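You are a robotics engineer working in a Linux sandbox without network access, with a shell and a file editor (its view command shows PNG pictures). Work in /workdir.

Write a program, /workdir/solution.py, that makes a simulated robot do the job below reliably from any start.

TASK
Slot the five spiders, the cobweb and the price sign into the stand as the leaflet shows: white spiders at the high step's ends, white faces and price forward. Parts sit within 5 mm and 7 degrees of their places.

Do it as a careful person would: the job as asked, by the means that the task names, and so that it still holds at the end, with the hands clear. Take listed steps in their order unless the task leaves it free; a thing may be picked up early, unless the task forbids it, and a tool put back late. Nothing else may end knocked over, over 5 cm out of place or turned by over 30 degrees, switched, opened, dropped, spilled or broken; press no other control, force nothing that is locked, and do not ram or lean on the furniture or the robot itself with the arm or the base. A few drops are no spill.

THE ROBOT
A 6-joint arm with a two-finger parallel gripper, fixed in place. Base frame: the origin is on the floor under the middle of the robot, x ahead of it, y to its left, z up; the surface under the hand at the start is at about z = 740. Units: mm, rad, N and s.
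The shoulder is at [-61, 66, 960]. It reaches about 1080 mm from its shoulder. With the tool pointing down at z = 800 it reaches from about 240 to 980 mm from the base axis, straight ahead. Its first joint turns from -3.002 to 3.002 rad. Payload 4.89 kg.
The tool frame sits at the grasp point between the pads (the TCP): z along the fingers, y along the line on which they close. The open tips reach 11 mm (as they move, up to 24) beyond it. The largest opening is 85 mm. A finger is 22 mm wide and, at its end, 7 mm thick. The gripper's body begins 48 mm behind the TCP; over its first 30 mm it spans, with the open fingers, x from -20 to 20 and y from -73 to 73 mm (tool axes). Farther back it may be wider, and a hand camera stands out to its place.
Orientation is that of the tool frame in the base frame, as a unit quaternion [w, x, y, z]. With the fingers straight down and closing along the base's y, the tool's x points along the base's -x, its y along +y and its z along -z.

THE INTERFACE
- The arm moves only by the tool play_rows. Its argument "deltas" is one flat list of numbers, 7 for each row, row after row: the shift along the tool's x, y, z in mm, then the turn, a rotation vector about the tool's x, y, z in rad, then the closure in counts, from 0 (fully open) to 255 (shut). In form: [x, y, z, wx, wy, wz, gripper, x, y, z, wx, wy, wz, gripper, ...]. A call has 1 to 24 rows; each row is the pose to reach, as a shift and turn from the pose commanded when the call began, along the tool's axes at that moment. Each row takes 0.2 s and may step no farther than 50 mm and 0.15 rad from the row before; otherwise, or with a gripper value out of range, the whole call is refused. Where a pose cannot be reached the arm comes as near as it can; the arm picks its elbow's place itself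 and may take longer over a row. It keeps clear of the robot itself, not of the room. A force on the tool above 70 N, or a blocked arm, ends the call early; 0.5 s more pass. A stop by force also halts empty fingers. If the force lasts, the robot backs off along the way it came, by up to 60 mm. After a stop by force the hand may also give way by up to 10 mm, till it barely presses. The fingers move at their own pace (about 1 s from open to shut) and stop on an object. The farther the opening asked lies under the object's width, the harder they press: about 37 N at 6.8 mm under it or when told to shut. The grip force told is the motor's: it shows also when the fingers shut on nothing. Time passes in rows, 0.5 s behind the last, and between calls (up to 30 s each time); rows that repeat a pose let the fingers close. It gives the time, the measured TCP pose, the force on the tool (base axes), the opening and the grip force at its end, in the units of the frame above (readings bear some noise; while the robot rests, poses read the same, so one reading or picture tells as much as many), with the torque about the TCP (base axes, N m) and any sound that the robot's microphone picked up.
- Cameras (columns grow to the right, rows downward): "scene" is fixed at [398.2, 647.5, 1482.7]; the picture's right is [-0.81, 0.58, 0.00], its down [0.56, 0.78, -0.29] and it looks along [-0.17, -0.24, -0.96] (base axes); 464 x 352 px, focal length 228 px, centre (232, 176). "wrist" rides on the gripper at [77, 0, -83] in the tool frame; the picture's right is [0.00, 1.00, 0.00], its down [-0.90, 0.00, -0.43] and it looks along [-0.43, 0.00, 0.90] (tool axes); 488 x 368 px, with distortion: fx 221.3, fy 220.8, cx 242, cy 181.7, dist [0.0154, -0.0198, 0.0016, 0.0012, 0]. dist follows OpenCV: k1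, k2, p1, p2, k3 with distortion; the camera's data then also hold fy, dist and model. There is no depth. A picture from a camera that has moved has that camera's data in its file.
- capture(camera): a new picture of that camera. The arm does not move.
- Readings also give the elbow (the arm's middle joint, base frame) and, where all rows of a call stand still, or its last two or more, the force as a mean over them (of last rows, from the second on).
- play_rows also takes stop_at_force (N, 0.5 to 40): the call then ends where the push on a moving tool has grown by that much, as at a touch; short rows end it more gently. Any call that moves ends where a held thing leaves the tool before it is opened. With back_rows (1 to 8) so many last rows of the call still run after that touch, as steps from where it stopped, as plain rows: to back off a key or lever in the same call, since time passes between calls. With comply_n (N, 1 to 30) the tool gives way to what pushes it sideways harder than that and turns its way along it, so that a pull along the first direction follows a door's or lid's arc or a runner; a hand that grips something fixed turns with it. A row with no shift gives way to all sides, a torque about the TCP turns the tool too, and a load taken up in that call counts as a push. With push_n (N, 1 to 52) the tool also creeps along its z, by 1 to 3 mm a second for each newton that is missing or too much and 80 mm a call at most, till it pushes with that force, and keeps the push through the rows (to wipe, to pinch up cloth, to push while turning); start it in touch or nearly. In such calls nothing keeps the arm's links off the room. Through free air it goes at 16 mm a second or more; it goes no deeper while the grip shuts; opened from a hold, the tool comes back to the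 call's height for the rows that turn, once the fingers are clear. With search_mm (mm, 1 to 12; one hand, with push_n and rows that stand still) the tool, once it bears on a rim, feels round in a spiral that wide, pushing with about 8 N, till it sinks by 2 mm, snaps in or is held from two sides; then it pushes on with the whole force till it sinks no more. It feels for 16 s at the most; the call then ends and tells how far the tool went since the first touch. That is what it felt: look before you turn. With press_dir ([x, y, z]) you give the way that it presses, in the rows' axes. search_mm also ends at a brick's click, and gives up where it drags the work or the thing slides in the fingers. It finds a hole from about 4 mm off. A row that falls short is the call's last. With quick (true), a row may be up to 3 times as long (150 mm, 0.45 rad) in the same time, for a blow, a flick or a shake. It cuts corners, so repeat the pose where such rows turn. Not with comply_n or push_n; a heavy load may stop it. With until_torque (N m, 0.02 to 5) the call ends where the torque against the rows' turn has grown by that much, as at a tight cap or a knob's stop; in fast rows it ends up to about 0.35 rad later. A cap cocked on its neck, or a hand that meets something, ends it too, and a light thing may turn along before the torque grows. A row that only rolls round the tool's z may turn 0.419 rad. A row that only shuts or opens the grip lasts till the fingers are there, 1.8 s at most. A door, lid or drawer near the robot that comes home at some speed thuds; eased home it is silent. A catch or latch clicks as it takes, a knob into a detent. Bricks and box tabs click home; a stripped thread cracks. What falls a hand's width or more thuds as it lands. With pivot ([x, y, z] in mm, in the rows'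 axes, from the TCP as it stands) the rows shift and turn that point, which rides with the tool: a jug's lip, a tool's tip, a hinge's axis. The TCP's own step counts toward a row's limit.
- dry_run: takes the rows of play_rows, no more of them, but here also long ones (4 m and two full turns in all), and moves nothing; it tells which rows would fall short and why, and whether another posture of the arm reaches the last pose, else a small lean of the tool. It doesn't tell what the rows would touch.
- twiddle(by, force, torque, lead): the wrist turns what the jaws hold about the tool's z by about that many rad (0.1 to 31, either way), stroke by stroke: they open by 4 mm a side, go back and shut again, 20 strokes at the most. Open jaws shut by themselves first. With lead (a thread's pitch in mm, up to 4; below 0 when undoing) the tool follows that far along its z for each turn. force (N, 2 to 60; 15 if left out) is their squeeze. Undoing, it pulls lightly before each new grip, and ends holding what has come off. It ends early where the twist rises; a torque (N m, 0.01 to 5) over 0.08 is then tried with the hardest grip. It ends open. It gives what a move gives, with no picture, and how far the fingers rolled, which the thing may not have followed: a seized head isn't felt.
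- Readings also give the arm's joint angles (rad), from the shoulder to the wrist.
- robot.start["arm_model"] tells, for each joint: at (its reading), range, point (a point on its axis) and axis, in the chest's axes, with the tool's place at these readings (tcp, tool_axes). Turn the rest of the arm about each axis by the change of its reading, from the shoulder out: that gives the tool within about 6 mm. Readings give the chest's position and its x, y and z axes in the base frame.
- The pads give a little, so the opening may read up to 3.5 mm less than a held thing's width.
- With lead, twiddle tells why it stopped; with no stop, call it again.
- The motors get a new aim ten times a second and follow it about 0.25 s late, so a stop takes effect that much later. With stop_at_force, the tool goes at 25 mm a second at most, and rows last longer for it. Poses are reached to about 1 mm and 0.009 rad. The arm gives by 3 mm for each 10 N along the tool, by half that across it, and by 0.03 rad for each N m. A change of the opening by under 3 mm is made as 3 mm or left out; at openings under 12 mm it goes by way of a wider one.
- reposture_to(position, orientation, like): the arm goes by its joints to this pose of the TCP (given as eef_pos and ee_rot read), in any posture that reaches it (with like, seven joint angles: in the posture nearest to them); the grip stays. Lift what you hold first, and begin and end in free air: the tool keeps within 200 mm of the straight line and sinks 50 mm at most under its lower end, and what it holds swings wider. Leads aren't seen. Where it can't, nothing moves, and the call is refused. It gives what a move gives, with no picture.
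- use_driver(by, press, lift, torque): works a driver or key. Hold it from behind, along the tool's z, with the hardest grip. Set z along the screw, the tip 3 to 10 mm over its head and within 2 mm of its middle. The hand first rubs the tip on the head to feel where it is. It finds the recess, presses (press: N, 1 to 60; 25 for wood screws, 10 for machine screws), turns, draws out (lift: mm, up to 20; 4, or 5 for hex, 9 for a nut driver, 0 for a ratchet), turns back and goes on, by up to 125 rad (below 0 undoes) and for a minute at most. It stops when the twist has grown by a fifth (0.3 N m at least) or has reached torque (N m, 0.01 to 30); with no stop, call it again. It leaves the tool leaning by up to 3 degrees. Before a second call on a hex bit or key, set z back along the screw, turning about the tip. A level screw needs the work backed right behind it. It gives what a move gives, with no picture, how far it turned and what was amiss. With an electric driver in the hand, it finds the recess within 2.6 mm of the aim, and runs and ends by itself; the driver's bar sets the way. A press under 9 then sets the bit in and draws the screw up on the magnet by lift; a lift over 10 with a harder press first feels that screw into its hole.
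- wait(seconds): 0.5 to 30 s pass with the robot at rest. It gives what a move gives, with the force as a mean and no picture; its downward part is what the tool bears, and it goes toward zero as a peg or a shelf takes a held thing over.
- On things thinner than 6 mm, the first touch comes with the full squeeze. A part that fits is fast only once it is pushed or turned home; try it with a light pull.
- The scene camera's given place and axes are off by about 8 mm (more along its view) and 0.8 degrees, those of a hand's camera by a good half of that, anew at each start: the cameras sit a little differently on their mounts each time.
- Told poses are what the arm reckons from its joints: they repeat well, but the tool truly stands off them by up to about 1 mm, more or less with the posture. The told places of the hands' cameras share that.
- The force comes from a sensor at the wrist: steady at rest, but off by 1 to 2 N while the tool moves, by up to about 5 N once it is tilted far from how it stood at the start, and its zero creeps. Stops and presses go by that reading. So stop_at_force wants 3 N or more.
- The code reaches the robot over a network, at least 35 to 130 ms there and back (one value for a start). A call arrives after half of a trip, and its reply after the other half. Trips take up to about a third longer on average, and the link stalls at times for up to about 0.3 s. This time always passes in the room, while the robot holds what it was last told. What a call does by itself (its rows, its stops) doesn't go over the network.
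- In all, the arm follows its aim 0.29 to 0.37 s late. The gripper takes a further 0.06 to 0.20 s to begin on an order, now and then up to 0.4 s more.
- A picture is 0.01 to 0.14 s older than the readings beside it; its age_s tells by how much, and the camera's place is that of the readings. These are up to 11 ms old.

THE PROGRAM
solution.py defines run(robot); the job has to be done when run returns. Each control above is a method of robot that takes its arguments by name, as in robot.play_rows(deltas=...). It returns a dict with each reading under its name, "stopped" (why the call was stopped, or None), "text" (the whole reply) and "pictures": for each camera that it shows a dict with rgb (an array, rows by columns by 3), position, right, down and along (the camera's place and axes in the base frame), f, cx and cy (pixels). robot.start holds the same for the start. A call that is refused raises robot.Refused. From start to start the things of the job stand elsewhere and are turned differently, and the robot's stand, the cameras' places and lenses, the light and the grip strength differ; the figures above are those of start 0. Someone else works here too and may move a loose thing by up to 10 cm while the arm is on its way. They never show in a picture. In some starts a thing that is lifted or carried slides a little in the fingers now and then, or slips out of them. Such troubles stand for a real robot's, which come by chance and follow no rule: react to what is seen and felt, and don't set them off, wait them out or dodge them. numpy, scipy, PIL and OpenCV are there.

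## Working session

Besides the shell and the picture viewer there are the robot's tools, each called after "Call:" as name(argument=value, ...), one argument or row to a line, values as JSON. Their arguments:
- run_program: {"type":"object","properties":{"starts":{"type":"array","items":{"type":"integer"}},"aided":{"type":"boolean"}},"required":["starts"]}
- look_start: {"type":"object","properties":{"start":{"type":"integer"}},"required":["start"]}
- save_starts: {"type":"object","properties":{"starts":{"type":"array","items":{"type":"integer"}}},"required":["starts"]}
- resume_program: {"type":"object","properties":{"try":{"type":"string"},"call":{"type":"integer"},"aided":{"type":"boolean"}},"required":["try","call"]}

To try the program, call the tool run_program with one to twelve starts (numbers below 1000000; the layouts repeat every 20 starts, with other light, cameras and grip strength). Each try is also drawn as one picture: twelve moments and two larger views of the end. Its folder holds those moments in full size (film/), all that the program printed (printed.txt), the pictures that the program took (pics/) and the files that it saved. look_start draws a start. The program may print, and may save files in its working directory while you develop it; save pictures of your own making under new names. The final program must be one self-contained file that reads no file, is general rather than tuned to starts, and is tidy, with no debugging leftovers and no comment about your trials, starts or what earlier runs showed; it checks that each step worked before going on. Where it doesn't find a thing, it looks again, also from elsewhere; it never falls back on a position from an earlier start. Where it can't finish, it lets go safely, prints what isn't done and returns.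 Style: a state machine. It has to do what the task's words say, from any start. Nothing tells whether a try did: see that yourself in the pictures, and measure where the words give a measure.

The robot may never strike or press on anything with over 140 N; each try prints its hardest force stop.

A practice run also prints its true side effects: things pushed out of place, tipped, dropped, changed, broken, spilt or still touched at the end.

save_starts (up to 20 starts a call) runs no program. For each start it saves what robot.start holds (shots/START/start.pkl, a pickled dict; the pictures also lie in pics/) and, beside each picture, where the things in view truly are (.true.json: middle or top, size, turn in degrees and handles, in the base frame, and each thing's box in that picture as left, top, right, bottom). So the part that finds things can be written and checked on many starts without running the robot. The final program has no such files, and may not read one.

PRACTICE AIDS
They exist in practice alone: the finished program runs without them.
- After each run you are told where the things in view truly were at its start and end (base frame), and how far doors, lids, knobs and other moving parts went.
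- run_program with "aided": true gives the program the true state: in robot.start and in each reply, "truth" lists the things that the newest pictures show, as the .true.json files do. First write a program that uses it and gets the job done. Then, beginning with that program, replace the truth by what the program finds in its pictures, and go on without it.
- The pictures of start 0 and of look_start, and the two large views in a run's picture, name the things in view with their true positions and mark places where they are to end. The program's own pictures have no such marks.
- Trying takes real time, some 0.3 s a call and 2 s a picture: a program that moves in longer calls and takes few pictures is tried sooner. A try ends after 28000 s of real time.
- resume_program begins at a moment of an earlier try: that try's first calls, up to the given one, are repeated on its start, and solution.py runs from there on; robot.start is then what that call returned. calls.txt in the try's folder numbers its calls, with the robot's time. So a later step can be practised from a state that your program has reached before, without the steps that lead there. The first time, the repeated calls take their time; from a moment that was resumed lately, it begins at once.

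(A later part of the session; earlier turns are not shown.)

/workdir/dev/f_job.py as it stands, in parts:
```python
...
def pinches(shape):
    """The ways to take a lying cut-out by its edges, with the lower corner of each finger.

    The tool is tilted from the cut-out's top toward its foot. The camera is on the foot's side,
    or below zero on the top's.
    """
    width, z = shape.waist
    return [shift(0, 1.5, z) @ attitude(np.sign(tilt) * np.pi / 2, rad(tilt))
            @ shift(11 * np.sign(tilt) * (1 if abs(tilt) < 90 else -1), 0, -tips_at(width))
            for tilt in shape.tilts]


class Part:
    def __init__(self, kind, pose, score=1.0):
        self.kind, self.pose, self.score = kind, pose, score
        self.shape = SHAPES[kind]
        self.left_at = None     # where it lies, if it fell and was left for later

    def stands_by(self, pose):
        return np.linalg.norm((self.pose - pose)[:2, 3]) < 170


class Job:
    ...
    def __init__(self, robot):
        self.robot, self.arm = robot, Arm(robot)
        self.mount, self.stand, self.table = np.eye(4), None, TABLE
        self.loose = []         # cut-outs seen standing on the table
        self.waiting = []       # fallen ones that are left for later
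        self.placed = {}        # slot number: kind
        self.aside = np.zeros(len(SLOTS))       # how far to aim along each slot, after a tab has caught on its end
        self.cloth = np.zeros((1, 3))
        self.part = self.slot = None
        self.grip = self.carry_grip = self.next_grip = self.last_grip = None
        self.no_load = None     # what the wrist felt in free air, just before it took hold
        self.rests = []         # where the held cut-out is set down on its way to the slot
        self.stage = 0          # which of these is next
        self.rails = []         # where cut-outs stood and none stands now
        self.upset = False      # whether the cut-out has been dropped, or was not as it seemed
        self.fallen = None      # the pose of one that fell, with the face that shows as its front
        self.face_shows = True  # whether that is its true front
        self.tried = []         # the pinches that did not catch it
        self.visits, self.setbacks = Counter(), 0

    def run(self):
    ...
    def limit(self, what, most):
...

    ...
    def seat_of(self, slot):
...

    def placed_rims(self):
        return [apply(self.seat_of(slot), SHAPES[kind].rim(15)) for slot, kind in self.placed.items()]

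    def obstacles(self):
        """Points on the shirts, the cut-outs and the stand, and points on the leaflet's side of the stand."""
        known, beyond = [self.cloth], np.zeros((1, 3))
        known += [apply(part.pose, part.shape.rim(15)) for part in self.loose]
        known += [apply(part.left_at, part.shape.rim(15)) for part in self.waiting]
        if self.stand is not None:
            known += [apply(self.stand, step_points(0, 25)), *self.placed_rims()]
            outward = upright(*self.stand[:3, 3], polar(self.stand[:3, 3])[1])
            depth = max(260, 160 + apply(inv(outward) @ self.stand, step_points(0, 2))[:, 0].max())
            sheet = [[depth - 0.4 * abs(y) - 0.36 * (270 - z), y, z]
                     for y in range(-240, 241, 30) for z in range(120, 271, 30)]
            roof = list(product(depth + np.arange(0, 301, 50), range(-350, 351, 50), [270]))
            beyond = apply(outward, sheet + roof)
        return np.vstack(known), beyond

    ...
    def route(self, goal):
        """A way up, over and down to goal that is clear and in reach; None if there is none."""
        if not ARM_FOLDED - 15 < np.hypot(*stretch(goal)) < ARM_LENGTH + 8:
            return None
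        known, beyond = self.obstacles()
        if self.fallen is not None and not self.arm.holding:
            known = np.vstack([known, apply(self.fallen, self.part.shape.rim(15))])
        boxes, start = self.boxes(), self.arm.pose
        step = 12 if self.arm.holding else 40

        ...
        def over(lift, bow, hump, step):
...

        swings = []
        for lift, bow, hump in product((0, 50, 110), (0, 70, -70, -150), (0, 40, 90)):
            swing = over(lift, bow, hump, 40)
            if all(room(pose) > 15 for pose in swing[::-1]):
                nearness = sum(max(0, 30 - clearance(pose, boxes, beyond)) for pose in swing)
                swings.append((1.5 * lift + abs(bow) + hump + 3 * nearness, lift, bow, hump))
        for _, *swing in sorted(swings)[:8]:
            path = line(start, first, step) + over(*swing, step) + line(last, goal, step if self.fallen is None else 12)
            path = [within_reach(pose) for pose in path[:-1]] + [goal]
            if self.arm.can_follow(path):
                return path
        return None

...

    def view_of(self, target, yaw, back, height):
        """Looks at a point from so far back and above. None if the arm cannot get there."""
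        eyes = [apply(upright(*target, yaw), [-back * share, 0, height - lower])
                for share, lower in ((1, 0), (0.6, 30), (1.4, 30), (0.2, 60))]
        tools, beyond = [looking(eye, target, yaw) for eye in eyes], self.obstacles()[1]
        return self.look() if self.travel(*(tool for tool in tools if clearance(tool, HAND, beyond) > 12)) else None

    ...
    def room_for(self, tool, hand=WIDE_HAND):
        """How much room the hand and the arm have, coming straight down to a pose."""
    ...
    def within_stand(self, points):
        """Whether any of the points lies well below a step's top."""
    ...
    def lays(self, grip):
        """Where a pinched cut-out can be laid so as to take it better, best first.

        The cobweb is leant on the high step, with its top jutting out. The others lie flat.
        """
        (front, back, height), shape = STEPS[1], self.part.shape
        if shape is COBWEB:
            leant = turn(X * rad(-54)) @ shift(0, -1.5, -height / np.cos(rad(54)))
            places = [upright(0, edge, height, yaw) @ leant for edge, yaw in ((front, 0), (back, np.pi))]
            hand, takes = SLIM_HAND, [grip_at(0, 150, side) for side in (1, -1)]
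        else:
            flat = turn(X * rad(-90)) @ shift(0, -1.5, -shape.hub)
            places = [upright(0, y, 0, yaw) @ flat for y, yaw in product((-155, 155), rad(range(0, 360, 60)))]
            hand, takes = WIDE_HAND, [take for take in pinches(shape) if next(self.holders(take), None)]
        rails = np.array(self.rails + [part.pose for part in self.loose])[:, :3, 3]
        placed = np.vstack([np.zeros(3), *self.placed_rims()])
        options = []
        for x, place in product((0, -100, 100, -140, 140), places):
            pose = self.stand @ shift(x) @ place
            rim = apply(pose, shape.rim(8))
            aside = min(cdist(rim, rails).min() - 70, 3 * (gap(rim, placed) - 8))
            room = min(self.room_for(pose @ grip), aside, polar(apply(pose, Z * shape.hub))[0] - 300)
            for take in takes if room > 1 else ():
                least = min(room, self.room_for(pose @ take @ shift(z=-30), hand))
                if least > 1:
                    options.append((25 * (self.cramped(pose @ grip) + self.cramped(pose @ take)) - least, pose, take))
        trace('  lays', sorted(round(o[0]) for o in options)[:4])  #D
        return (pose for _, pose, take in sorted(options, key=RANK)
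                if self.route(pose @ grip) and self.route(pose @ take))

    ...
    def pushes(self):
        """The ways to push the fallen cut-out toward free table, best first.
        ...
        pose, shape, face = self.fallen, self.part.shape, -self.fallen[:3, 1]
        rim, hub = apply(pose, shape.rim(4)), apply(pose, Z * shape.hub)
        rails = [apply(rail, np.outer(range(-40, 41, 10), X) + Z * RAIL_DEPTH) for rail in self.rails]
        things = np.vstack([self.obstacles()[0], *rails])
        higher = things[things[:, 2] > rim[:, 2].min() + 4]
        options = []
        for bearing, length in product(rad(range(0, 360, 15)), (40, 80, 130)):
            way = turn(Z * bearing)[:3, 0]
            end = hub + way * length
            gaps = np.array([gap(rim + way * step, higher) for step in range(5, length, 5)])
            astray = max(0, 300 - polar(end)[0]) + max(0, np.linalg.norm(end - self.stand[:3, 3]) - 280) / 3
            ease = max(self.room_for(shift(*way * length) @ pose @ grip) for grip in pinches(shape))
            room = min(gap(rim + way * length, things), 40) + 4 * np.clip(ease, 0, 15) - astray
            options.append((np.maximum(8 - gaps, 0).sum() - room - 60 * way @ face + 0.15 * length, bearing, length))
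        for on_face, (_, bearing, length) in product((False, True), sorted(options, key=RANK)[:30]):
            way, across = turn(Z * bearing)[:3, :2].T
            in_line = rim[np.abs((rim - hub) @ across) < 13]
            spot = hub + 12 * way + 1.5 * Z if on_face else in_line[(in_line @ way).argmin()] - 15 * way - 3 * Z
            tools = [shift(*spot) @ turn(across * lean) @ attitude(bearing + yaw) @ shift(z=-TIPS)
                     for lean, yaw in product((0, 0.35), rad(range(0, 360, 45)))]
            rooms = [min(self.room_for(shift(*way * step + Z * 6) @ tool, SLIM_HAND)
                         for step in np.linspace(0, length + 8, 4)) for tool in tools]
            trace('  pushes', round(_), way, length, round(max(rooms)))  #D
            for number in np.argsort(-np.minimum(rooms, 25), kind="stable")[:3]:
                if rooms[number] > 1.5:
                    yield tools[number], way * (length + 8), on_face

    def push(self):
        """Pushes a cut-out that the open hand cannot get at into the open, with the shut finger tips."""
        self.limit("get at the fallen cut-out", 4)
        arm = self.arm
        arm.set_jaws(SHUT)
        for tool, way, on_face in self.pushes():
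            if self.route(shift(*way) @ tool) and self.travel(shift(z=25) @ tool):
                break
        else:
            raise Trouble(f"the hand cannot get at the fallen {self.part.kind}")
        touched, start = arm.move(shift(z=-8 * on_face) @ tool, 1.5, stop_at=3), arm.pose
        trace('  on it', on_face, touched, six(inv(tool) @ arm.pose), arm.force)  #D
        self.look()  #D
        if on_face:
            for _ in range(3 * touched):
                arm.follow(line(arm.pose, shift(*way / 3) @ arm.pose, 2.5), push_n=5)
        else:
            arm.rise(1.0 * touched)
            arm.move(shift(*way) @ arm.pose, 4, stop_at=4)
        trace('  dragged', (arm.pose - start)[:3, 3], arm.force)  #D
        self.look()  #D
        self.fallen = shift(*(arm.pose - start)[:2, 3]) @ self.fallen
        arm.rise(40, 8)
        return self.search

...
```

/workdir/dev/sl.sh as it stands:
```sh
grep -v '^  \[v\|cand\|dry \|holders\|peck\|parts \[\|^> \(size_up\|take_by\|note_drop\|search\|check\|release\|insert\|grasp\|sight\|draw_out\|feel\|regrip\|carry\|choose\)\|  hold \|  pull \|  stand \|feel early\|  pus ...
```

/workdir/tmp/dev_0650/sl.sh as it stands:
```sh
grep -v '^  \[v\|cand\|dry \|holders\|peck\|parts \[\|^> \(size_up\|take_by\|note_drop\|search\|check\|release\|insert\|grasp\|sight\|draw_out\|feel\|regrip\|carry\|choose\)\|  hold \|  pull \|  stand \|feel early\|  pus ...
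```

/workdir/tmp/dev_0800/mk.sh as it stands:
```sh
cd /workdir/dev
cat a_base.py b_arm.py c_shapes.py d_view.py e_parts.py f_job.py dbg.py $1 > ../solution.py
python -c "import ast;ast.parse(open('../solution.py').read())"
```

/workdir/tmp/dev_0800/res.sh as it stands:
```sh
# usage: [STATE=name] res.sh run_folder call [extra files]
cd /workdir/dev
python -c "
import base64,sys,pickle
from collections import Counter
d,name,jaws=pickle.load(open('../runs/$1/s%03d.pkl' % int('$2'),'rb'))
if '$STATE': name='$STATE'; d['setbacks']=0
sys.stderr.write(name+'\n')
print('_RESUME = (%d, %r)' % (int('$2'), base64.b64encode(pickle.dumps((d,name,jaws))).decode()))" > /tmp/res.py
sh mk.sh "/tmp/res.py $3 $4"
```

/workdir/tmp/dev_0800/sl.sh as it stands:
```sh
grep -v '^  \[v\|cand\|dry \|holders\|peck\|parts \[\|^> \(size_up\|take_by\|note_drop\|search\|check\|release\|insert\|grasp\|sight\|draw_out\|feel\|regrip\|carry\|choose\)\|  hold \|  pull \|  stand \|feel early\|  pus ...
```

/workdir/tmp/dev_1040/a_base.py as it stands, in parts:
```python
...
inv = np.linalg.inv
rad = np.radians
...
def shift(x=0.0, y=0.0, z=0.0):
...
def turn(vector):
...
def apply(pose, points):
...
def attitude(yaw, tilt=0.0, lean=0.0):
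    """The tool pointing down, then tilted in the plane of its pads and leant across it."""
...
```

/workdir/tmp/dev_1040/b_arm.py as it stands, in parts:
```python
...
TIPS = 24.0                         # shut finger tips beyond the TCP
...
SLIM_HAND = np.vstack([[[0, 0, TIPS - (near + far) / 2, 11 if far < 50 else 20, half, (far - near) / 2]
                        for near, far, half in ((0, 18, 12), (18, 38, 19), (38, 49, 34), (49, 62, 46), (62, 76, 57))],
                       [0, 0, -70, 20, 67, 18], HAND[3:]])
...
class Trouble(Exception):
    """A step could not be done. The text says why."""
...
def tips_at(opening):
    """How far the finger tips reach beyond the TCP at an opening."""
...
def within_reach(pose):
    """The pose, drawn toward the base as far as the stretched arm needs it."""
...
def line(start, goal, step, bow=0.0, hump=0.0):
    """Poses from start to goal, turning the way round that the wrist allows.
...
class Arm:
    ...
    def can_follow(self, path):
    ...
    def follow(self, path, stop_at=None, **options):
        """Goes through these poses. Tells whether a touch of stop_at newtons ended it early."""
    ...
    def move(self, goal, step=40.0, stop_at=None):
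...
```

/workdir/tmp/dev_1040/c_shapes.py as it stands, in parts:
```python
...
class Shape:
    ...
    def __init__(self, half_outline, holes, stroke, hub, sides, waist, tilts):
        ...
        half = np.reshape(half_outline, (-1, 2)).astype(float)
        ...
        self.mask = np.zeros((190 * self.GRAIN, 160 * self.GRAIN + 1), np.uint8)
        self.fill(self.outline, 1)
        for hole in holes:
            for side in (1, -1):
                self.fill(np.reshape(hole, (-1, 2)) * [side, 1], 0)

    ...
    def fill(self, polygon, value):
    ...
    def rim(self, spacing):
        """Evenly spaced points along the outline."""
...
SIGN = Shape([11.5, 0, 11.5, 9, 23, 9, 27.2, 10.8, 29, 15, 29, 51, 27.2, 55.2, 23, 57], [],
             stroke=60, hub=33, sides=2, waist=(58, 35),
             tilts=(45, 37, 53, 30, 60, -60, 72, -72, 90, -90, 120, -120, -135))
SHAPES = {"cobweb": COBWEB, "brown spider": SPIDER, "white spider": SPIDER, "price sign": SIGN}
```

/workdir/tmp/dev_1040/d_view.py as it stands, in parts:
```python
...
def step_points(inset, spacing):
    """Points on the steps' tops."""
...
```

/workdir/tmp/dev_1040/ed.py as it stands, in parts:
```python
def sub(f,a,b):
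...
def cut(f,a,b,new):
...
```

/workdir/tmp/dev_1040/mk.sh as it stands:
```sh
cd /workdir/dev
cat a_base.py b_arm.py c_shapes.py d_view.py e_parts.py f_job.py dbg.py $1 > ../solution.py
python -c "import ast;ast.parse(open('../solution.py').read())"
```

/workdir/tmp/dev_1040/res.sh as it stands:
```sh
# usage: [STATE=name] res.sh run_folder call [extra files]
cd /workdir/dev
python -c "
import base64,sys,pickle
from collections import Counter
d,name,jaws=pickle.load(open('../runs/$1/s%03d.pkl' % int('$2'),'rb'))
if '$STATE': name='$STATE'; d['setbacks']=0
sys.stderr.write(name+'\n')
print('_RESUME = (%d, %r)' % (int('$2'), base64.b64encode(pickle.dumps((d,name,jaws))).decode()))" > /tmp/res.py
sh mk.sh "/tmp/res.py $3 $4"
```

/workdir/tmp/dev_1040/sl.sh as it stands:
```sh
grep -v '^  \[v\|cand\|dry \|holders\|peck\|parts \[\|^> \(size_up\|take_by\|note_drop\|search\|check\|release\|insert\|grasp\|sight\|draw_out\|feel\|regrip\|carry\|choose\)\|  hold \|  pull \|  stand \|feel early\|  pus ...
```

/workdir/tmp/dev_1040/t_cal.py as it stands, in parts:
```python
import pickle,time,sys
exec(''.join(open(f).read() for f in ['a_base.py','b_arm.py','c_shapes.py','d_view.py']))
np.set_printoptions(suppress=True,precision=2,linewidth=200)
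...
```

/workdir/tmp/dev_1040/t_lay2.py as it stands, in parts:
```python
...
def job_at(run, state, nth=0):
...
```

View /workdir/tmp/a.png

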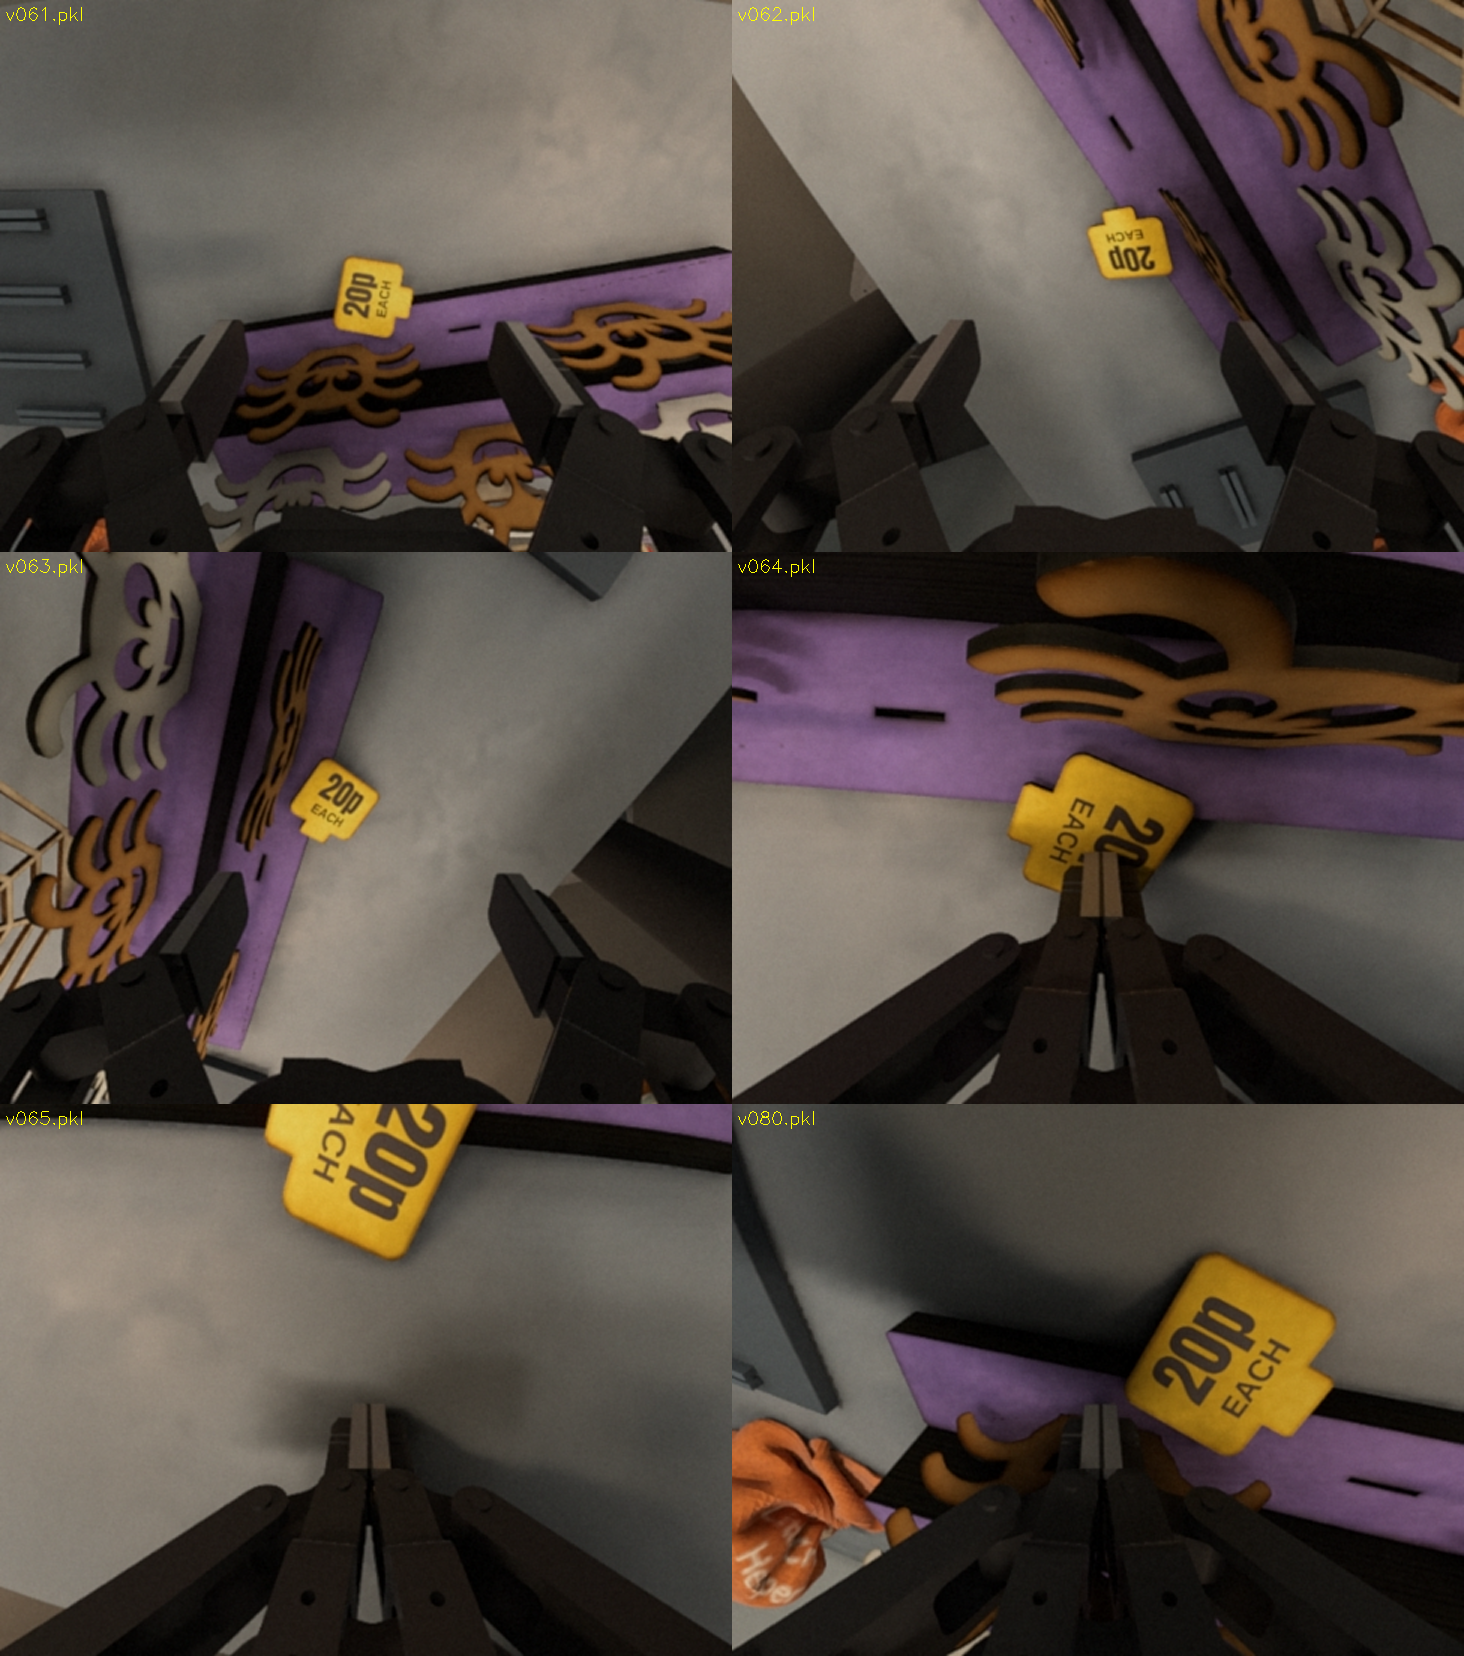

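```bash
cd /workdir/dev; cp -r /workdir/dev /workdir/tmp/dev_1120; cat ed.py; grep -h "on it" -A1 ../runs/06[5-9]*/log.txt | cut -c1-120
cat > t_y.py <<'E'
__name__='x'
exec(open('t_lay2.py').read())
trace=lambda *a:None
j=job_at('068_start1082','pinch',0)
for k in range(8):
    try: j=job_at('068_start1082','pinch',k)
    except IndexError: break
    print(k, apply(inv(j.stand)@j.fallen,Z*33).round(), (inv(j.stand)@j.fallen)[:3,2].round(2))
j=job_at('068_start1082','pinch',3)
pose=j.fallen; width=58
tips = list(product((-12, 12), (-width / 2 - 11, width / 2 + 11), [tips_at(width)]))
for side in (1,-1):
    G=[shift(z=28.5) @ turn(Y * side*np.pi/2) @ shift(z=-35) @ g for g in pinches(SIGN)]
    t=time.time()
    print(side,[(tl,j.within_stand(apply(pose @ g, tips)),round(j.room_for(pose@g))) for tl,g in zip(SIGN.tilts,G)], time.time()-t)
E
python t_y.py
```

```text
def sub(f,a,b):
    s=open(f).read(); assert s.count(a)==1,(f,a,s.count(a)); open(f,'w').write(s.replace(a,b))
def cut(f,a,b,new):
    s=open(f).read(); assert s.count(a)==1,(f,a,s.count(a)); i=s.index(a); j=s.index(b,i); open(f,'w').write(s[:i]+new+s[j:])
J='f_job.py'
  on it False False [-0.02  0.13 -0.72  0.1   0.06 -0.  ] [-0.8 -1.1  0.7]
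  [v001]
--
  on it False False [-0.    0.45 -0.19 -0.05 -0.25 -0.02] [-0.9 -0.4  1.3]
  [v009]
--
  on it False True [ 0.27  0.42 -1.81  0.11 -0.03  0.13] [-0.1  0.4  0.9]
  [v001]
--
  on it True True [-0.2  -0.03 -1.56  0.34 -0.03 -0.15] [ 0.2 -0.7  1. ]
  [v001]
--
  on it True True [ 1.63 -0.36  3.92 -0.16  0.02 -0.08] [-0.4  0.   1.8]
  [v056]
--
  on it True True [-1.34  0.32  3.76  0.17 -0.03 -0.18] [-0.6  0.7  1.7]
  [v064]
--
  on it True True [1.45 0.18 3.68 0.06 0.23 0.3 ] [-0.9  0.1  1.8]
  [v072]
--
  on it False True [-1.82 -2.13 -9.6   0.24  0.03  0.01] [-1.6  0.6  1. ]
  [v080]
0 [ 161. -229.    0.] [-0.65  0.76 -0.01]
1 [ 70. -82.  15.] [ 0.94 -0.3  -0.13]
2 [ 70. -82.  15.] [ 0.94 -0.3  -0.13]
3 [ 70. -82.  14.] [ 0.94 -0.3  -0.13]
4 [ 70. -82.  14.] [ 0.94 -0.3  -0.13]
5 [ 70. -82.  14.] [ 0.94 -0.3  -0.12]
6 [ 70. -82.  14.] [ 0.94 -0.3  -0.13]
7 [ 70. -82.  14.] [ 0.94 -0.3  -0.13]
1 [(45, False, 0), (37, False, -1), (53, False, 0), (30, False, -18), (60, False, -1), (-60, False, -20), (72, False, -3), (-72, False, 6), (90, False, -7), (-90, False, 17), (120, False, -15), (-120, False, 1), (-135, False, 0)] 0.021793127059936523
-1 [(45, False, 0), (37, False, 0), (53, False, 0), (30, False, 0), (60, False, 1), (-60, False, -15), (72, False, 16), (-72, False, -12), (90, False, 15), (-90, False, -7), (120, False, -20), (-120, False, -1), (-135, False, 0)] 0.021046876907348633
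```

```bash
cd /workdir/dev; cat > /tmp/p1.py <<'E'
from ed import *
sub('c_shapes.py','''        self.fill(self.outline, 1)
''','''        self.fill(self.outline, 1)
        z, x = 15 * np.argwhere(self.mask[::15 * self.GRAIN, ::15 * self.GRAIN]).T
        self.face = np.vstack([self.rim(15), np.column_stack([x + self.LEFT, 0 * x, z + self.BOTTOM])])
''')
sub(J,'''    def placed_rims(self):
        return [apply(self.seat_of(slot), SHAPES[kind].rim(15)) for slot, kind in self.placed.items()]
''','''    def placed_faces(self):
        return [apply(self.seat_of(slot), SHAPES[kind].face) for slot, kind in self.placed.items()]
''')
sub(J,'''        known += [apply(part.pose, part.shape.rim(15)) for part in self.loose]
        known += [apply(part.left_at, part.shape.rim(15)) for part in self.waiting]
''','''        known += [apply(part.pose, part.shape.face) for part in self.loose]
        known += [apply(part.left_at, part.shape.face) for part in self.waiting]
''')
sub(J,'step_points(0, 25)), *self.placed_rims()]','step_points(0, 25)), *self.placed_faces()]')
sub(J,'np.vstack([np.zeros(3), *self.placed_rims()])','np.vstack([np.zeros(3), *self.placed_faces()])')
sub(J,'''        """A way up, over and down to goal that is clear and in reach; None if there is none."""''','''        """A way to goal that is clear and in reach: up and over, and down. None if there is none."""''')
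cut(J,'''            path = line(start, first, step) + over(*swing, step)''','''    def view_of(self''','''            across = [within_reach(pose) for pose in line(start, first, step) + over(*swing, step)]
            down = [within_reach(pose) for pose in line(last, goal, step)[:-1]] + [goal]
            if self.arm.can_follow(across + down):
                return across, down
        return None

    def travel(self, *goals):
        """Goes to the first of these poses that can be reached. Tells whether there was one.

        Near a fallen cut-out there is little room, so there the hand feels its way down.
        """
        across, down = next(filter(None, map(self.route, goals)), (None, None))
        if not across: trace('  no route', [g[:3, 3] for g in goals])  #D
        if across and self.fallen is None:
            self.arm.follow(across + down)
        elif across:
            self.arm.follow(across)
            if self.arm.move(down[-1], 5, stop_at=8):
                raise Trouble("the hand met something on its way down")
        return bool(across)

''')
cut(J,'''    width, z = shape.waist
    return [shift(0, 1.5, z)''','''class Part:''','''    width, z = shape.waist
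    waists = [shift(0, 1.5, z)]
    if shape is SIGN:       # as high as it is wide, so it can be taken by top and foot too
        waists += [shift(0, 1.5, shape.height / 2) @ turn(Y * side * np.pi / 2) for side in (1, -1)]
    return [waist @ attitude(np.sign(tilt) * np.pi / 2, rad(tilt))
            @ shift(11 * np.sign(tilt) * (1 if abs(tilt) < 90 else -1), 0, -tips_at(width))
            for waist, tilt in product(waists, shape.tilts)]


''')
E
PYTHONPATH=. python /tmp/p1.py; grep -n "placed_rims\|\.route(" *.py | grep -v "^t_" | cut -c1-150
```

```text
e_drop.py:9:        path = self.route(self.rest() @ shift(z=100) @ self.grip)
e_drop2.py:20:        _drop(self, self.route(self.rest() @ shift(z=100) @ self.grip), rng, _INJECT['far'])
e_drop2.py:25:        path = self.route(goals[0])
f_job.py:323:            if all(self.route(pose) for pose in (part.pose @ carry, self.stand @ shift(*rests[0]) @ last, seat @ last)):
f_job.py:687:                if all(self.route(mouth @ shift(0, y, z) @ grip) for y, z in ((0, -SLOT_DEPTH), (-30, 60))))
f_job.py:717:                if self.route(pose @ grip) and self.route(pose @ take))
f_job.py:743:            if self.route(goal) and self.route(self.stand @ shift(*self.rests[0]) @ grip) and self.travel(near):
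f_job.py:773:            if self.route(pose @ grip) and next((self.lays if second else self.holders)(grip), None) is not None:
f_job.py:835:            if self.route(shift(*way) @ tool) and self.travel(shift(z=25) @ tool):
```

```bash
cd /workdir/dev; cat e_drop2.py; cat > /tmp/p2.py <<'E'
from ed import *
sub(J,'''        self.tried = []         # the pinches that did not catch it
''','''        self.tried = []         # the pinches that did not catch it
        self.pushed = []        # where it lay when it was pushed, and which way
''')
sub(J,'''            end = hub + way * length
''','''            end = hub + way * length
            if any(np.linalg.norm(hub - lay) < 5 and way @ other > 0.9 * np.linalg.norm(other) for lay, other in self.pushed):
                continue
''')
sub(J,'''            tools = [shift(*spot) @ turn(across * lean) @ attitude(bearing + yaw) @ shift(z=-TIPS)
                     for lean, yaw in product((0, 0.35), rad(range(0, 360, 45)))]
''','''            tools = [shift(*spot) @ turn(0.35 * lean) @ attitude(bearing + yaw) @ shift(z=-TIPS)
                     for lean, yaw in product((0 * way, across, way, -way), rad(range(0, 360, 45)))]
''')
sub(J,'''                if rooms[number] > 1.5:''','''                if rooms[number] > 3:''')
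sub(J,'''        self.limit("get at the fallen cut-out", 4)''','''        self.limit("get at the fallen cut-out", 5)''')
sub(J,'''        touched, start = arm.move(shift(z=-8 * on_face) @ tool, 1.5, stop_at=3), arm.pose
''','''        self.pushed.append((apply(self.fallen, Z * self.part.shape.hub), way))
        touched, start = arm.move(shift(z=-8 * on_face) @ tool, 1.5, stop_at=3), arm.pose
''')
E
PYTHONPATH=. python /tmp/p2.py
cat > t_y.py <<'E'
__name__='x'
exec(open('t_lay2.py').read())
trace=lambda *a:None
j=job_at('068_start1082','push',0)
t=time.time()
for tool,w,o in islice(j.pushes(),9):
    print((w@j.stand[:3,:3]).round(), (inv(j.stand)@tool)[:3,2].round(2), apply(inv(j.stand)@tool,Z*TIPS).round(), o, round(j.room_for(shift(z=6)@tool,SLIM_HAND)), round(time.time()-t,1))
for run,st in (('065_start231','push'),('065_start217','push'),('066_start217','push'),('067_start206','push'),('066_start206','push')):
    try: j=job_at(run,st,0)
    except Exception as e: print(run,'none'); continue
    for tool,w,o in islice(j.pushes(),1):
        print(run,(w@j.stand[:3,:3]).round(), (inv(j.stand)@tool)[:3,2].round(2), apply(inv(j.stand)@tool,Z*TIPS).round(), o, round(j.room_for(shift(z=6)@tool,SLIM_HAND)))
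E
sh mk.sh; python t_y.py; ls -d ../runs/06[5-7]*
```

```text
PATIENCE = 1
_INJECT = dict(seed=1, far=0.45, n=2, again=0.35)
_carry, _travel = Job.carry, Job.travel
def _rng(self):
    if 'rng' not in _T: _T['rng'] = np.random.default_rng([int(abs(v) * 10) for v in self.stand[:2, 3]] + [_INJECT['seed'], _calls[0]])
    return _T['rng']
def _drop(self, path, rng, far):
    up = sum(np.linalg.norm((p - path[0])[:2, 3]) < 1 for p in path)
    n = int(rng.uniform(up + 1, len(path) - 2)) if rng.random() < far else int(rng.uniform(min(4, up), up + 2))
    self.arm.follow(path[:max(n, 1)])
    self.arm.move(shift(*rng.normal(0, 2.5, 2)) @ self.arm.pose @ turn(rng.normal(0, 0.03, 3)))
    self.arm.set_jaws(jaws_for(min(85, self.arm.reading['finger_gap'] + 16))); self.arm.follow([self.arm.pose] * 3)
    raise Dropped('injected')
def carry(self):
    rng = _rng(self)
    if 'plan' not in self.__dict__: self.plan = [int(s) for s in rng.permutation(7)[:_INJECT['n']]]
    if self.slot in self.plan:
        self.plan.remove(self.slot)
        _drop(self, self.route(self.rest() @ shift(z=100) @ self.grip), rng, _INJECT['far'])
    return _carry(self)
Job.carry = carry
def travel(self, *goals):
    if self.fallen is not None and self.arm.holding and self.arm.reading['finger_gap'] > 20 and _rng(self).random() < _INJECT['again']:
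        path = self.route(goals[0])
        if path: _drop(self, path, _rng(self), 0.7)
    return _travel(self, *goals)
Job.travel = travel
_todo = Job.todo
Job.todo = lambda self: [] if self.__dict__.get('plan') == [] and self.slot in self.placed and not self.waiting else _todo(self)
[ 67. -57.   0.] [ 0.22  0.26 -0.94] [ 31. -52.  20.] False 3 10.4
[ 67. -57.   0.] [ 0.22  0.26 -0.94] [ 31. -52.  20.] False 3 10.4
[105. -90.   0.] [ 0.22  0.26 -0.94] [ 31. -52.  20.] False 3 11.0
[105. -90.   0.] [ 0.22  0.26 -0.94] [ 31. -52.  20.] False 3 11.0
[ 36. -31.   0.] [ 0.22  0.26 -0.94] [ 31. -52.  20.] False 3 11.8
[ 36. -31.   0.] [ 0.22  0.26 -0.94] [ 31. -52.  20.] False 3 11.8
[124. -60.   0.] [ 0.15  0.31 -0.94] [ 29. -55.  20.] False 3 12.1
[ 43. -21.   0.] [ 0.15  0.31 -0.94] [ 29. -55.  20.] False 3 12.7
[ 79. -38.   0.] [ 0.15  0.31 -0.94] [ 29. -55.  20.] False 3 13.6
065_start231 [-28. -39.   0.] [-0.  0. -1.] [ 35. -33.  21.] False 7
065_start217 none
066_start217 [-78.  40.   0.] [-0. -0. -1.] [301.  83.  17.] False 28
067_start206 [   8. -138.    0.] [-0.02  0.34 -0.94] [  3. -49.  22.] True 6
066_start206 none
../runs/065_start231
../runs/066_start217
../runs/067_start206
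```

```bash
cd /workdir/dev; sed -i 's/    up = sum(np.linalg.norm((p - path\[0\])/    path = path[0] + path[1]\n&/' e_drop2.py; grep -n "> pinch\|> push" ../runs/068_start1082/log.txt | head -4; cat e_stop.py; STATE=pinch sh res.sh 068_start1082 430 e_stop.py
```

```text
218:> pinch 6 t 609.2 call 351
255:> pinch 6 t 753.3 call 430
257:> push 6 t 753.3 call 430
305:> pinch 6 t 838.3 call 470

_todo = Job.todo
Job.todo = lambda self: [] if self.slot in self.placed and not self.waiting else _todo(self)pinch
```

Call:
resume_program(
  try="068_start1082",
  call=430,
)

```text
start 1082: the program ran to its end; ended at 948 s after 117 calls; force stops 0; side effects: none; picture: runs/069_start1082/film.png
truly, at the start (base frame, mm): stepped display stand middle [395.0, 618.0, 772.0], turned -34.0 degrees; brown display spider middle [116.0, 786.0, 803.0], turned -42.0 degrees; brown display spider middle [605.0, 314.0, 803.0], turned -45.0 degrees; brown display spider middle [690.0, 399.0, 803.0], turned -45.0 degrees; white display spider middle [156.0, 831.0, 803.0], turned -42.0 degrees; white display spider middle [647.0, 357.0, 803.0], turned -45.0 degrees; cobweb cutout middle [194.0, 874.0, 836.0], turned -42.0 degrees; price sign middle [563.0, 272.0, 782.0], turned -45.0 degrees; spider and price board middle [626.0, 336.0, 751.0], turned -45.0 degrees; folded orange t-shirt middle [788.0, 173.0, 771.0], turned -44.0 degrees; folded orange t-shirt middle [792.0, 183.0, 750.0], turned -46.0 degrees
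truly, at the end (base frame, mm): stepped display stand middle [395.0, 618.0, 772.0], turned -34.0 degrees; brown display spider middle [403.0, 630.0, 844.0], turned -34.0 degrees; brown display spider middle [458.0, 524.0, 799.0], turned -34.0 degrees; brown display spider middle [285.0, 642.0, 799.0], turned -34.0 degrees; white display spider middle [289.0, 707.0, 844.0], turned -34.0 degrees; white display spider middle [517.0, 552.0, 844.0], turned -34.0 degrees; cobweb cutout middle [425.0, 662.0, 877.0], turned -34.0 degrees; price sign middle [372.0, 583.0, 778.0], turned -34.0 degrees; spider and cobweb board middle [136.0, 809.0, 751.0], turned -42.0 degrees; spider and price board middle [625.0, 334.0, 751.0], turned -45.0 degrees; spider leaflet middle [578.0, 843.0, 873.0], turned -31.0 degrees
All seven cut-outs are in their slots.
```

```bash
cd /workdir; W=150 sh dev/sl.sh 069_start1082 | head -60; cd dev; STATE=push sh res.sh 068_start1082 430 e_stop.py
```

```text
> pinch 6 t 753.4 call 430
 rooms [ -0. -5. 0. -9. 0. 0. 0. 0. 0. 0. 0. 0. 0. -0. -1. -0. -19. -1. -21. -3. 5. -7. 17. -15. 2. 0. 0. 0. 0. 0. 2. -15. 16. -11. 15. -7. -21. -1. -
 lays [-32, -32, -32, -32]
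 down [ 0.16 -0.39 -0.12 0.06 -0.12 0.37] [ -45. -135. -90.] [-0.2 0.3 3.6]
 pinched 57.4 26.8 [-2.6 0.5 3.8]
> lay_down 6 t 790.0 call 459
 lays [-32, -32, -32, -32]
 propped [-0.48 -0.24 -0.44 0.18 0.12 -0.09] [ 0. -0.1 1.3] 
 FELL 0.97 (([305.65, 494.65, 741.11]), ([ 0.13, 90.08])) []
 close 0.96 [-0.14 -0.25 -0.2 0.86 -0.01 0.13] tilt [ 0.81 89.22] middle [305.7 494.9 741.78]
> pinch 6 t 870.4 call 509
 rooms [ 18. 13. 21. 9. 24. 16. 28. 28. 29. 29. 8. 15. 0. 16. 12. 20. 8. 23. 13. 27. 27. 23. 30. 0. 19. 0. 0. -27. 0. -22. 19. 0. 27. 0. 30. 4. 13. 23
 down [ 0.27 0.44 -0.33 -0.01 -0.09 -0.22] [90. 45. 0.] [2.4 1.1 2.3]
 pinched 58.1 23.3 [2.3 0.4 2.2]
> stand_up 6 t 902.3 call 524
 in hand True 0.78 [-0.42 -0. -0.14 0. -0.1 0. ] 58.1
 stood [ 0.04 0.08 -10.12 0.26 -0.44 0.02] [-3.4 2.4 5.4]
 seated 6 0.93 [ 0.25 0.01 1.93 -0.26 -0.96 0. ] True 
> finish 6 t 946.4 call 546
END [(0, ''), (1, ''), (2, ''), (3, ''), (4, ''), (5, ''), (6, '')]push
```

Call:
resume_program(
  try="068_start1082",
  call=430,
)

```text
start 1082: the program ran to its end; ended at 1315 s after 343 calls; force stops 0; side effects: none; picture: runs/070_start1082/film.png
truly, at the start (base frame, mm): stepped display stand middle [395.0, 618.0, 772.0], turned -34.0 degrees; brown display spider middle [116.0, 786.0, 803.0], turned -42.0 degrees; brown display spider middle [605.0, 314.0, 803.0], turned -45.0 degrees; brown display spider middle [690.0, 399.0, 803.0], turned -45.0 degrees; white display spider middle [156.0, 831.0, 803.0], turned -42.0 degrees; white display spider middle [647.0, 357.0, 803.0], turned -45.0 degrees; cobweb cutout middle [194.0, 874.0, 836.0], turned -42.0 degrees; price sign middle [563.0, 272.0, 782.0], turned -45.0 degrees; spider and price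 board middle [626.0, 336.0, 751.0], turned -45.0 degrees; folded orange t-shirt middle [788.0, 173.0, 771.0], turned -44.0 degrees; folded orange t-shirt middle [792.0, 183.0, 750.0], turned -46.0 degrees
truly, at the end (base frame, mm): stepped display stand middle [395.0, 618.0, 772.0], turned -34.0 degrees; brown display spider middle [403.0, 630.0, 844.0], turned -34.0 degrees; brown display spider middle [458.0, 524.0, 799.0], turned -34.0 degrees; brown display spider middle [285.0, 642.0, 799.0], turned -34.0 degrees; white display spider middle [289.0, 707.0, 844.0], turned -34.0 degrees; white display spider middle [517.0, 552.0, 844.0], turned -34.0 degrees; cobweb cutout middle [425.0, 662.0, 877.0], turned -34.0 degrees; price sign middle [371.0, 583.0, 778.0], turned -34.0 degrees; spider and cobweb board middle [136.0, 809.0, 751.0], turned -42.0 degrees; spider leaflet middle [578.0, 843.0, 873.0], turned -31.0 degrees
stand_up: too many tries to stand the cut-out up
All seven cut-outs are in their slots.
```

```bash
cd /workdir; W=130 sh dev/sl.sh 070_start1082 | grep -v "rooms" | head -90
```

```text
> push 6 t 753.4 call 430
 pushes -87 [-0.5 -0.87 0. ] 80 0
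 pushes -85 [-0.71 -0.71 0. ] 80 0
 pushes -81 [-0.26 -0.97 0. ] 80 0
 pushes -80 [-0.87 -0.5 0. ] 80 0
 pushes -80 [-0.5 -0.87 0. ] 130 0
 pushes -78 [-0.71 -0.71 0. ] 130 0
 pushes -76 [-0. -1. 0.] 80 1
 pushes -75 [-0.97 -0.26 0. ] 80 0
 pushes -75 [-0.5 -0.87 0. ] 40 0
 pushes -73 [-0.26 -0.97 0. ] 130 0
 pushes -73 [-0.87 -0.5 0. ] 130 0
 pushes -72 [-0.71 -0.71 0. ] 40 0
 pushes -69 [-0. -1. 0.] 130 1
 pushes -68 [-0.97 -0.26 0. ] 130 0
 pushes -66 [-0.26 -0.97 0. ] 40 0
 pushes -64 [-0.87 -0.5 0. ] 40 0
 pushes -57 [-0. -1. 0.] 40 1
 pushes -53 [ 0.26 -0.97 0. ] 80 3
 on it False True [ 1.08 1.02 -2.27 -0.22 -0.35 -0.31] [-0.6 1.2 1.2]
 dragged [ 22.2 -84.8 0.9] [-1.1 1.9 0.7]
 FELL 0.96 (([400.02, 505.07, 753.13]), ([17.4 , 98.92])) []
 close 0.95 [-0.58 0.6 -0.18 2.03 0.2 1.24] tilt [17.56 97.01] middle [400.24 505.36 753.68]
> pinch 6 t 844.7 call 476
 down [-0.44 0.77 -0.29 -0.18 0.07 0.1 ] [90. 45. 0.] [2.3 0.5 0.7]
 pinched 58.1 23.1 [2.5 1.2 0.9]
> stand_up 6 t 880.3 call 500
 in hand True 0.77 [-1.88 -0. 0.13 0. -0.35 0. ] 58.1
> stand_up 6 t 956.0 call 549
 in hand True 0.72 [ 0.39 -0. 0.68 0. -0.12 -0. ] 58.1
> stand_up 6 t 978.5 call 564
 in hand True 0.75 [-0.87 -0. -4.28 0. 0.8 0. ] 58.1
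> stand_up 6 t 1002.5 call 580
 in hand True 0.73 [-1.25 0. -2.85 0. 1.73 0. ] 58.1
> stand_up 6 t 1025.4 call 595
 in hand True 0.72 [ 1.65 0. -2.71 0. -1.92 0. ] 58.1
> stand_up 6 t 1049.3 call 611
 in hand True 0.74 [-0.23 0. -3.66 -0. 0.24 0. ] 58.1
> stand_up 6 t 1071.7 call 625
 in hand True 0.73 [-1.54 0. -2.35 0. 1.67 -0. ] 58.1
> stand_up 6 t 1098.1 call 643
 in hand True 0.72 [ 0.14 0. -1.69 0. -0.11 -0. ] 58.1
> stand_up 6 t 1128.8 call 665
 in hand True 0.71 [ 1.78 0. -1.03 0. -2.34 0. ] 58.1
> stand_up 6 t 1152.6 call 681
TROUBLE stand_up too many tries to stand the cut-out up
> back_off 6 t 1152.6 call 681
> lay_down 6 t 1154.4 call 683
 lays [-17, -17, -17, -17]
 propped [-0.23 -0.79 0.39 0.21 -0.05 0.18] [-2. 1.8 0.8] 
 FELL 0.97 (([315.57, 490.91, 740.68]), ([ 0.42, 89.6 ])) []
 close 0.97 [ 0.11 -0.76 -0.12 0.29 0.01 -0.33] tilt [ 0.73 89.31] middle [315.7 491.01 741.58]
> pinch 6 t 1248.2 call 736
 down [ 0.5 0.41 0.12 -0.04 -0.31 0.2 ] [90. 45. 0.] [-2.2 1.9 2.6]
 pinched 58.1 23.5 [-3.4 1.6 2.8]
> stand_up 6 t 1270.7 call 750
 in hand True 0.77 [-0.9 0. -0.44 -0. 0.28 -0. ] 58.1
 stood [ -0.41 0.36 -10.01 0.21 0.17 0.11] [-0.1 2. 2.9]
 seated 6 0.93 [-0.66 0. 3.1 -0.04 0.45 -0. ] True 
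> finish 6 t 1313.9 call 772
END [(0, ''), (1, ''), (2, ''), (3, ''), (4, ''), (5, ''), (6, '')]
```

```bash
cd /workdir; sed -n '/> stand_up 6 t 880/,/> stand_up 6 t 1049/p' runs/070_start1082/log.txt | sed 's/array//g; s/  */ /g' | cut -c1-140; cd runs/070_start1082;  python /workdir/tmp/show.py /workdir/tmp/a.png 1.5 2 v009.pkl v010.pkl v011.pkl v012.pkl
```

```text
> stand_up 6 t 880.3 call 500
 holders [(-40, True), (-12, False), (-12, False), (-12, False), (-12, False)]
 [v010]
 in hand True 0.77 [-1.88 -0. 0.13 0. -0.35 0. ] 58.1
 peck [0. 0.] [-0.49 -0.06 -0.24] [0.19 0.61 1.3 ]
 peck [0.2 1.8] [ 0.27 2.04 -0.55] [0.19 0.25 1.3 ]
 push [ 0.22 1.47 -0.63] [0.08 0.42 1.4 ]
 peck [-0. 2.6] [ 0.01 2.37 -0.93] [-0.26 0.55 0.6 ]
 push [-0.08 2.44 -0.98] [-0.09 0.66 0.6 ]
 peck [0. 2.8] [ 0.53 2.54 -0.93] [-0.39 0.22 1.2 ]
 push [ 0.46 2.51 -1.1 ] [-0.25 0.19 2. ]
 peck [-0.4 2.8] [-0.17 2.87 -0.83] [-0.02 -0.5 0.7 ]
 push [-0.14 2.29 -1.03] [-0.36 0.36 0.8 ]
 peck [-0.4 3. ] [-0.3 3.08 -1.73] [-0.27 -0.67 1.1 ]
 push [-0.06 2.58 -1.92] [ 0.01 -0.72 1.5 ]
 peck [-0.8 2.6] [-1.06 2.65 -1.67] [ 0.28 -0.05 1.5 ]
 push [-0.86 2.19 -2.02] [-0.11 -0.2 1. ]
 peck [-0.8 2.6] [-0.17 2.74 -2.18] [-0.33 -0.23 0.9 ]
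 push [-0.92 2.46 -2.47] [-0.33 -0.59 0.6 ]
> stand_up 6 t 956.0 call 549
 holders [(-40, True), (-12, False), (-12, False), (-12, False), (-12, False)]
 [v011]
 in hand True 0.72 [ 0.39 -0. 0.68 0. -0.12 -0. ] 58.1
 peck [0. 0.] [-0.07 1.28 2.26] [-0.39 0.58 0.9 ]
> stand_up 6 t 978.5 call 564
 holders [(-36, True), (-8, False), (-8, False), (-8, False), (-8, False)]
 [v012]
 in hand True 0.75 [-0.87 -0. -4.28 0. 0.8 0. ] 58.1
 peck [0. 0.] [0.3 0.2 1.28] [-0.17 0.25 0.8 ]
> stand_up 6 t 1002.5 call 580
 holders [(-37, True), (-9, False), (-9, False), (-9, False), (-9, False)]
 [v013]
 in hand True 0.73 [-1.25 0. -2.85 0. 1.73 0. ] 58.1
 peck [0. 0.] [-0. 0.56 1.04] [0.11 0.2 0.6 ]
> stand_up 6 t 1025.4 call 595
 holders [(-37, True), (-9, False), (-9, False), (-9, False), (-9, False)]
 [v014]
 in hand True 0.72 [ 1.65 0. -2.71 0. -1.92 0. ] 58.1
 peck [0. 0.] [ 0.25 -0.09 1.21] [-0.34 0.5 0.8 ]
> stand_up 6 t 1049.3 call 611
```

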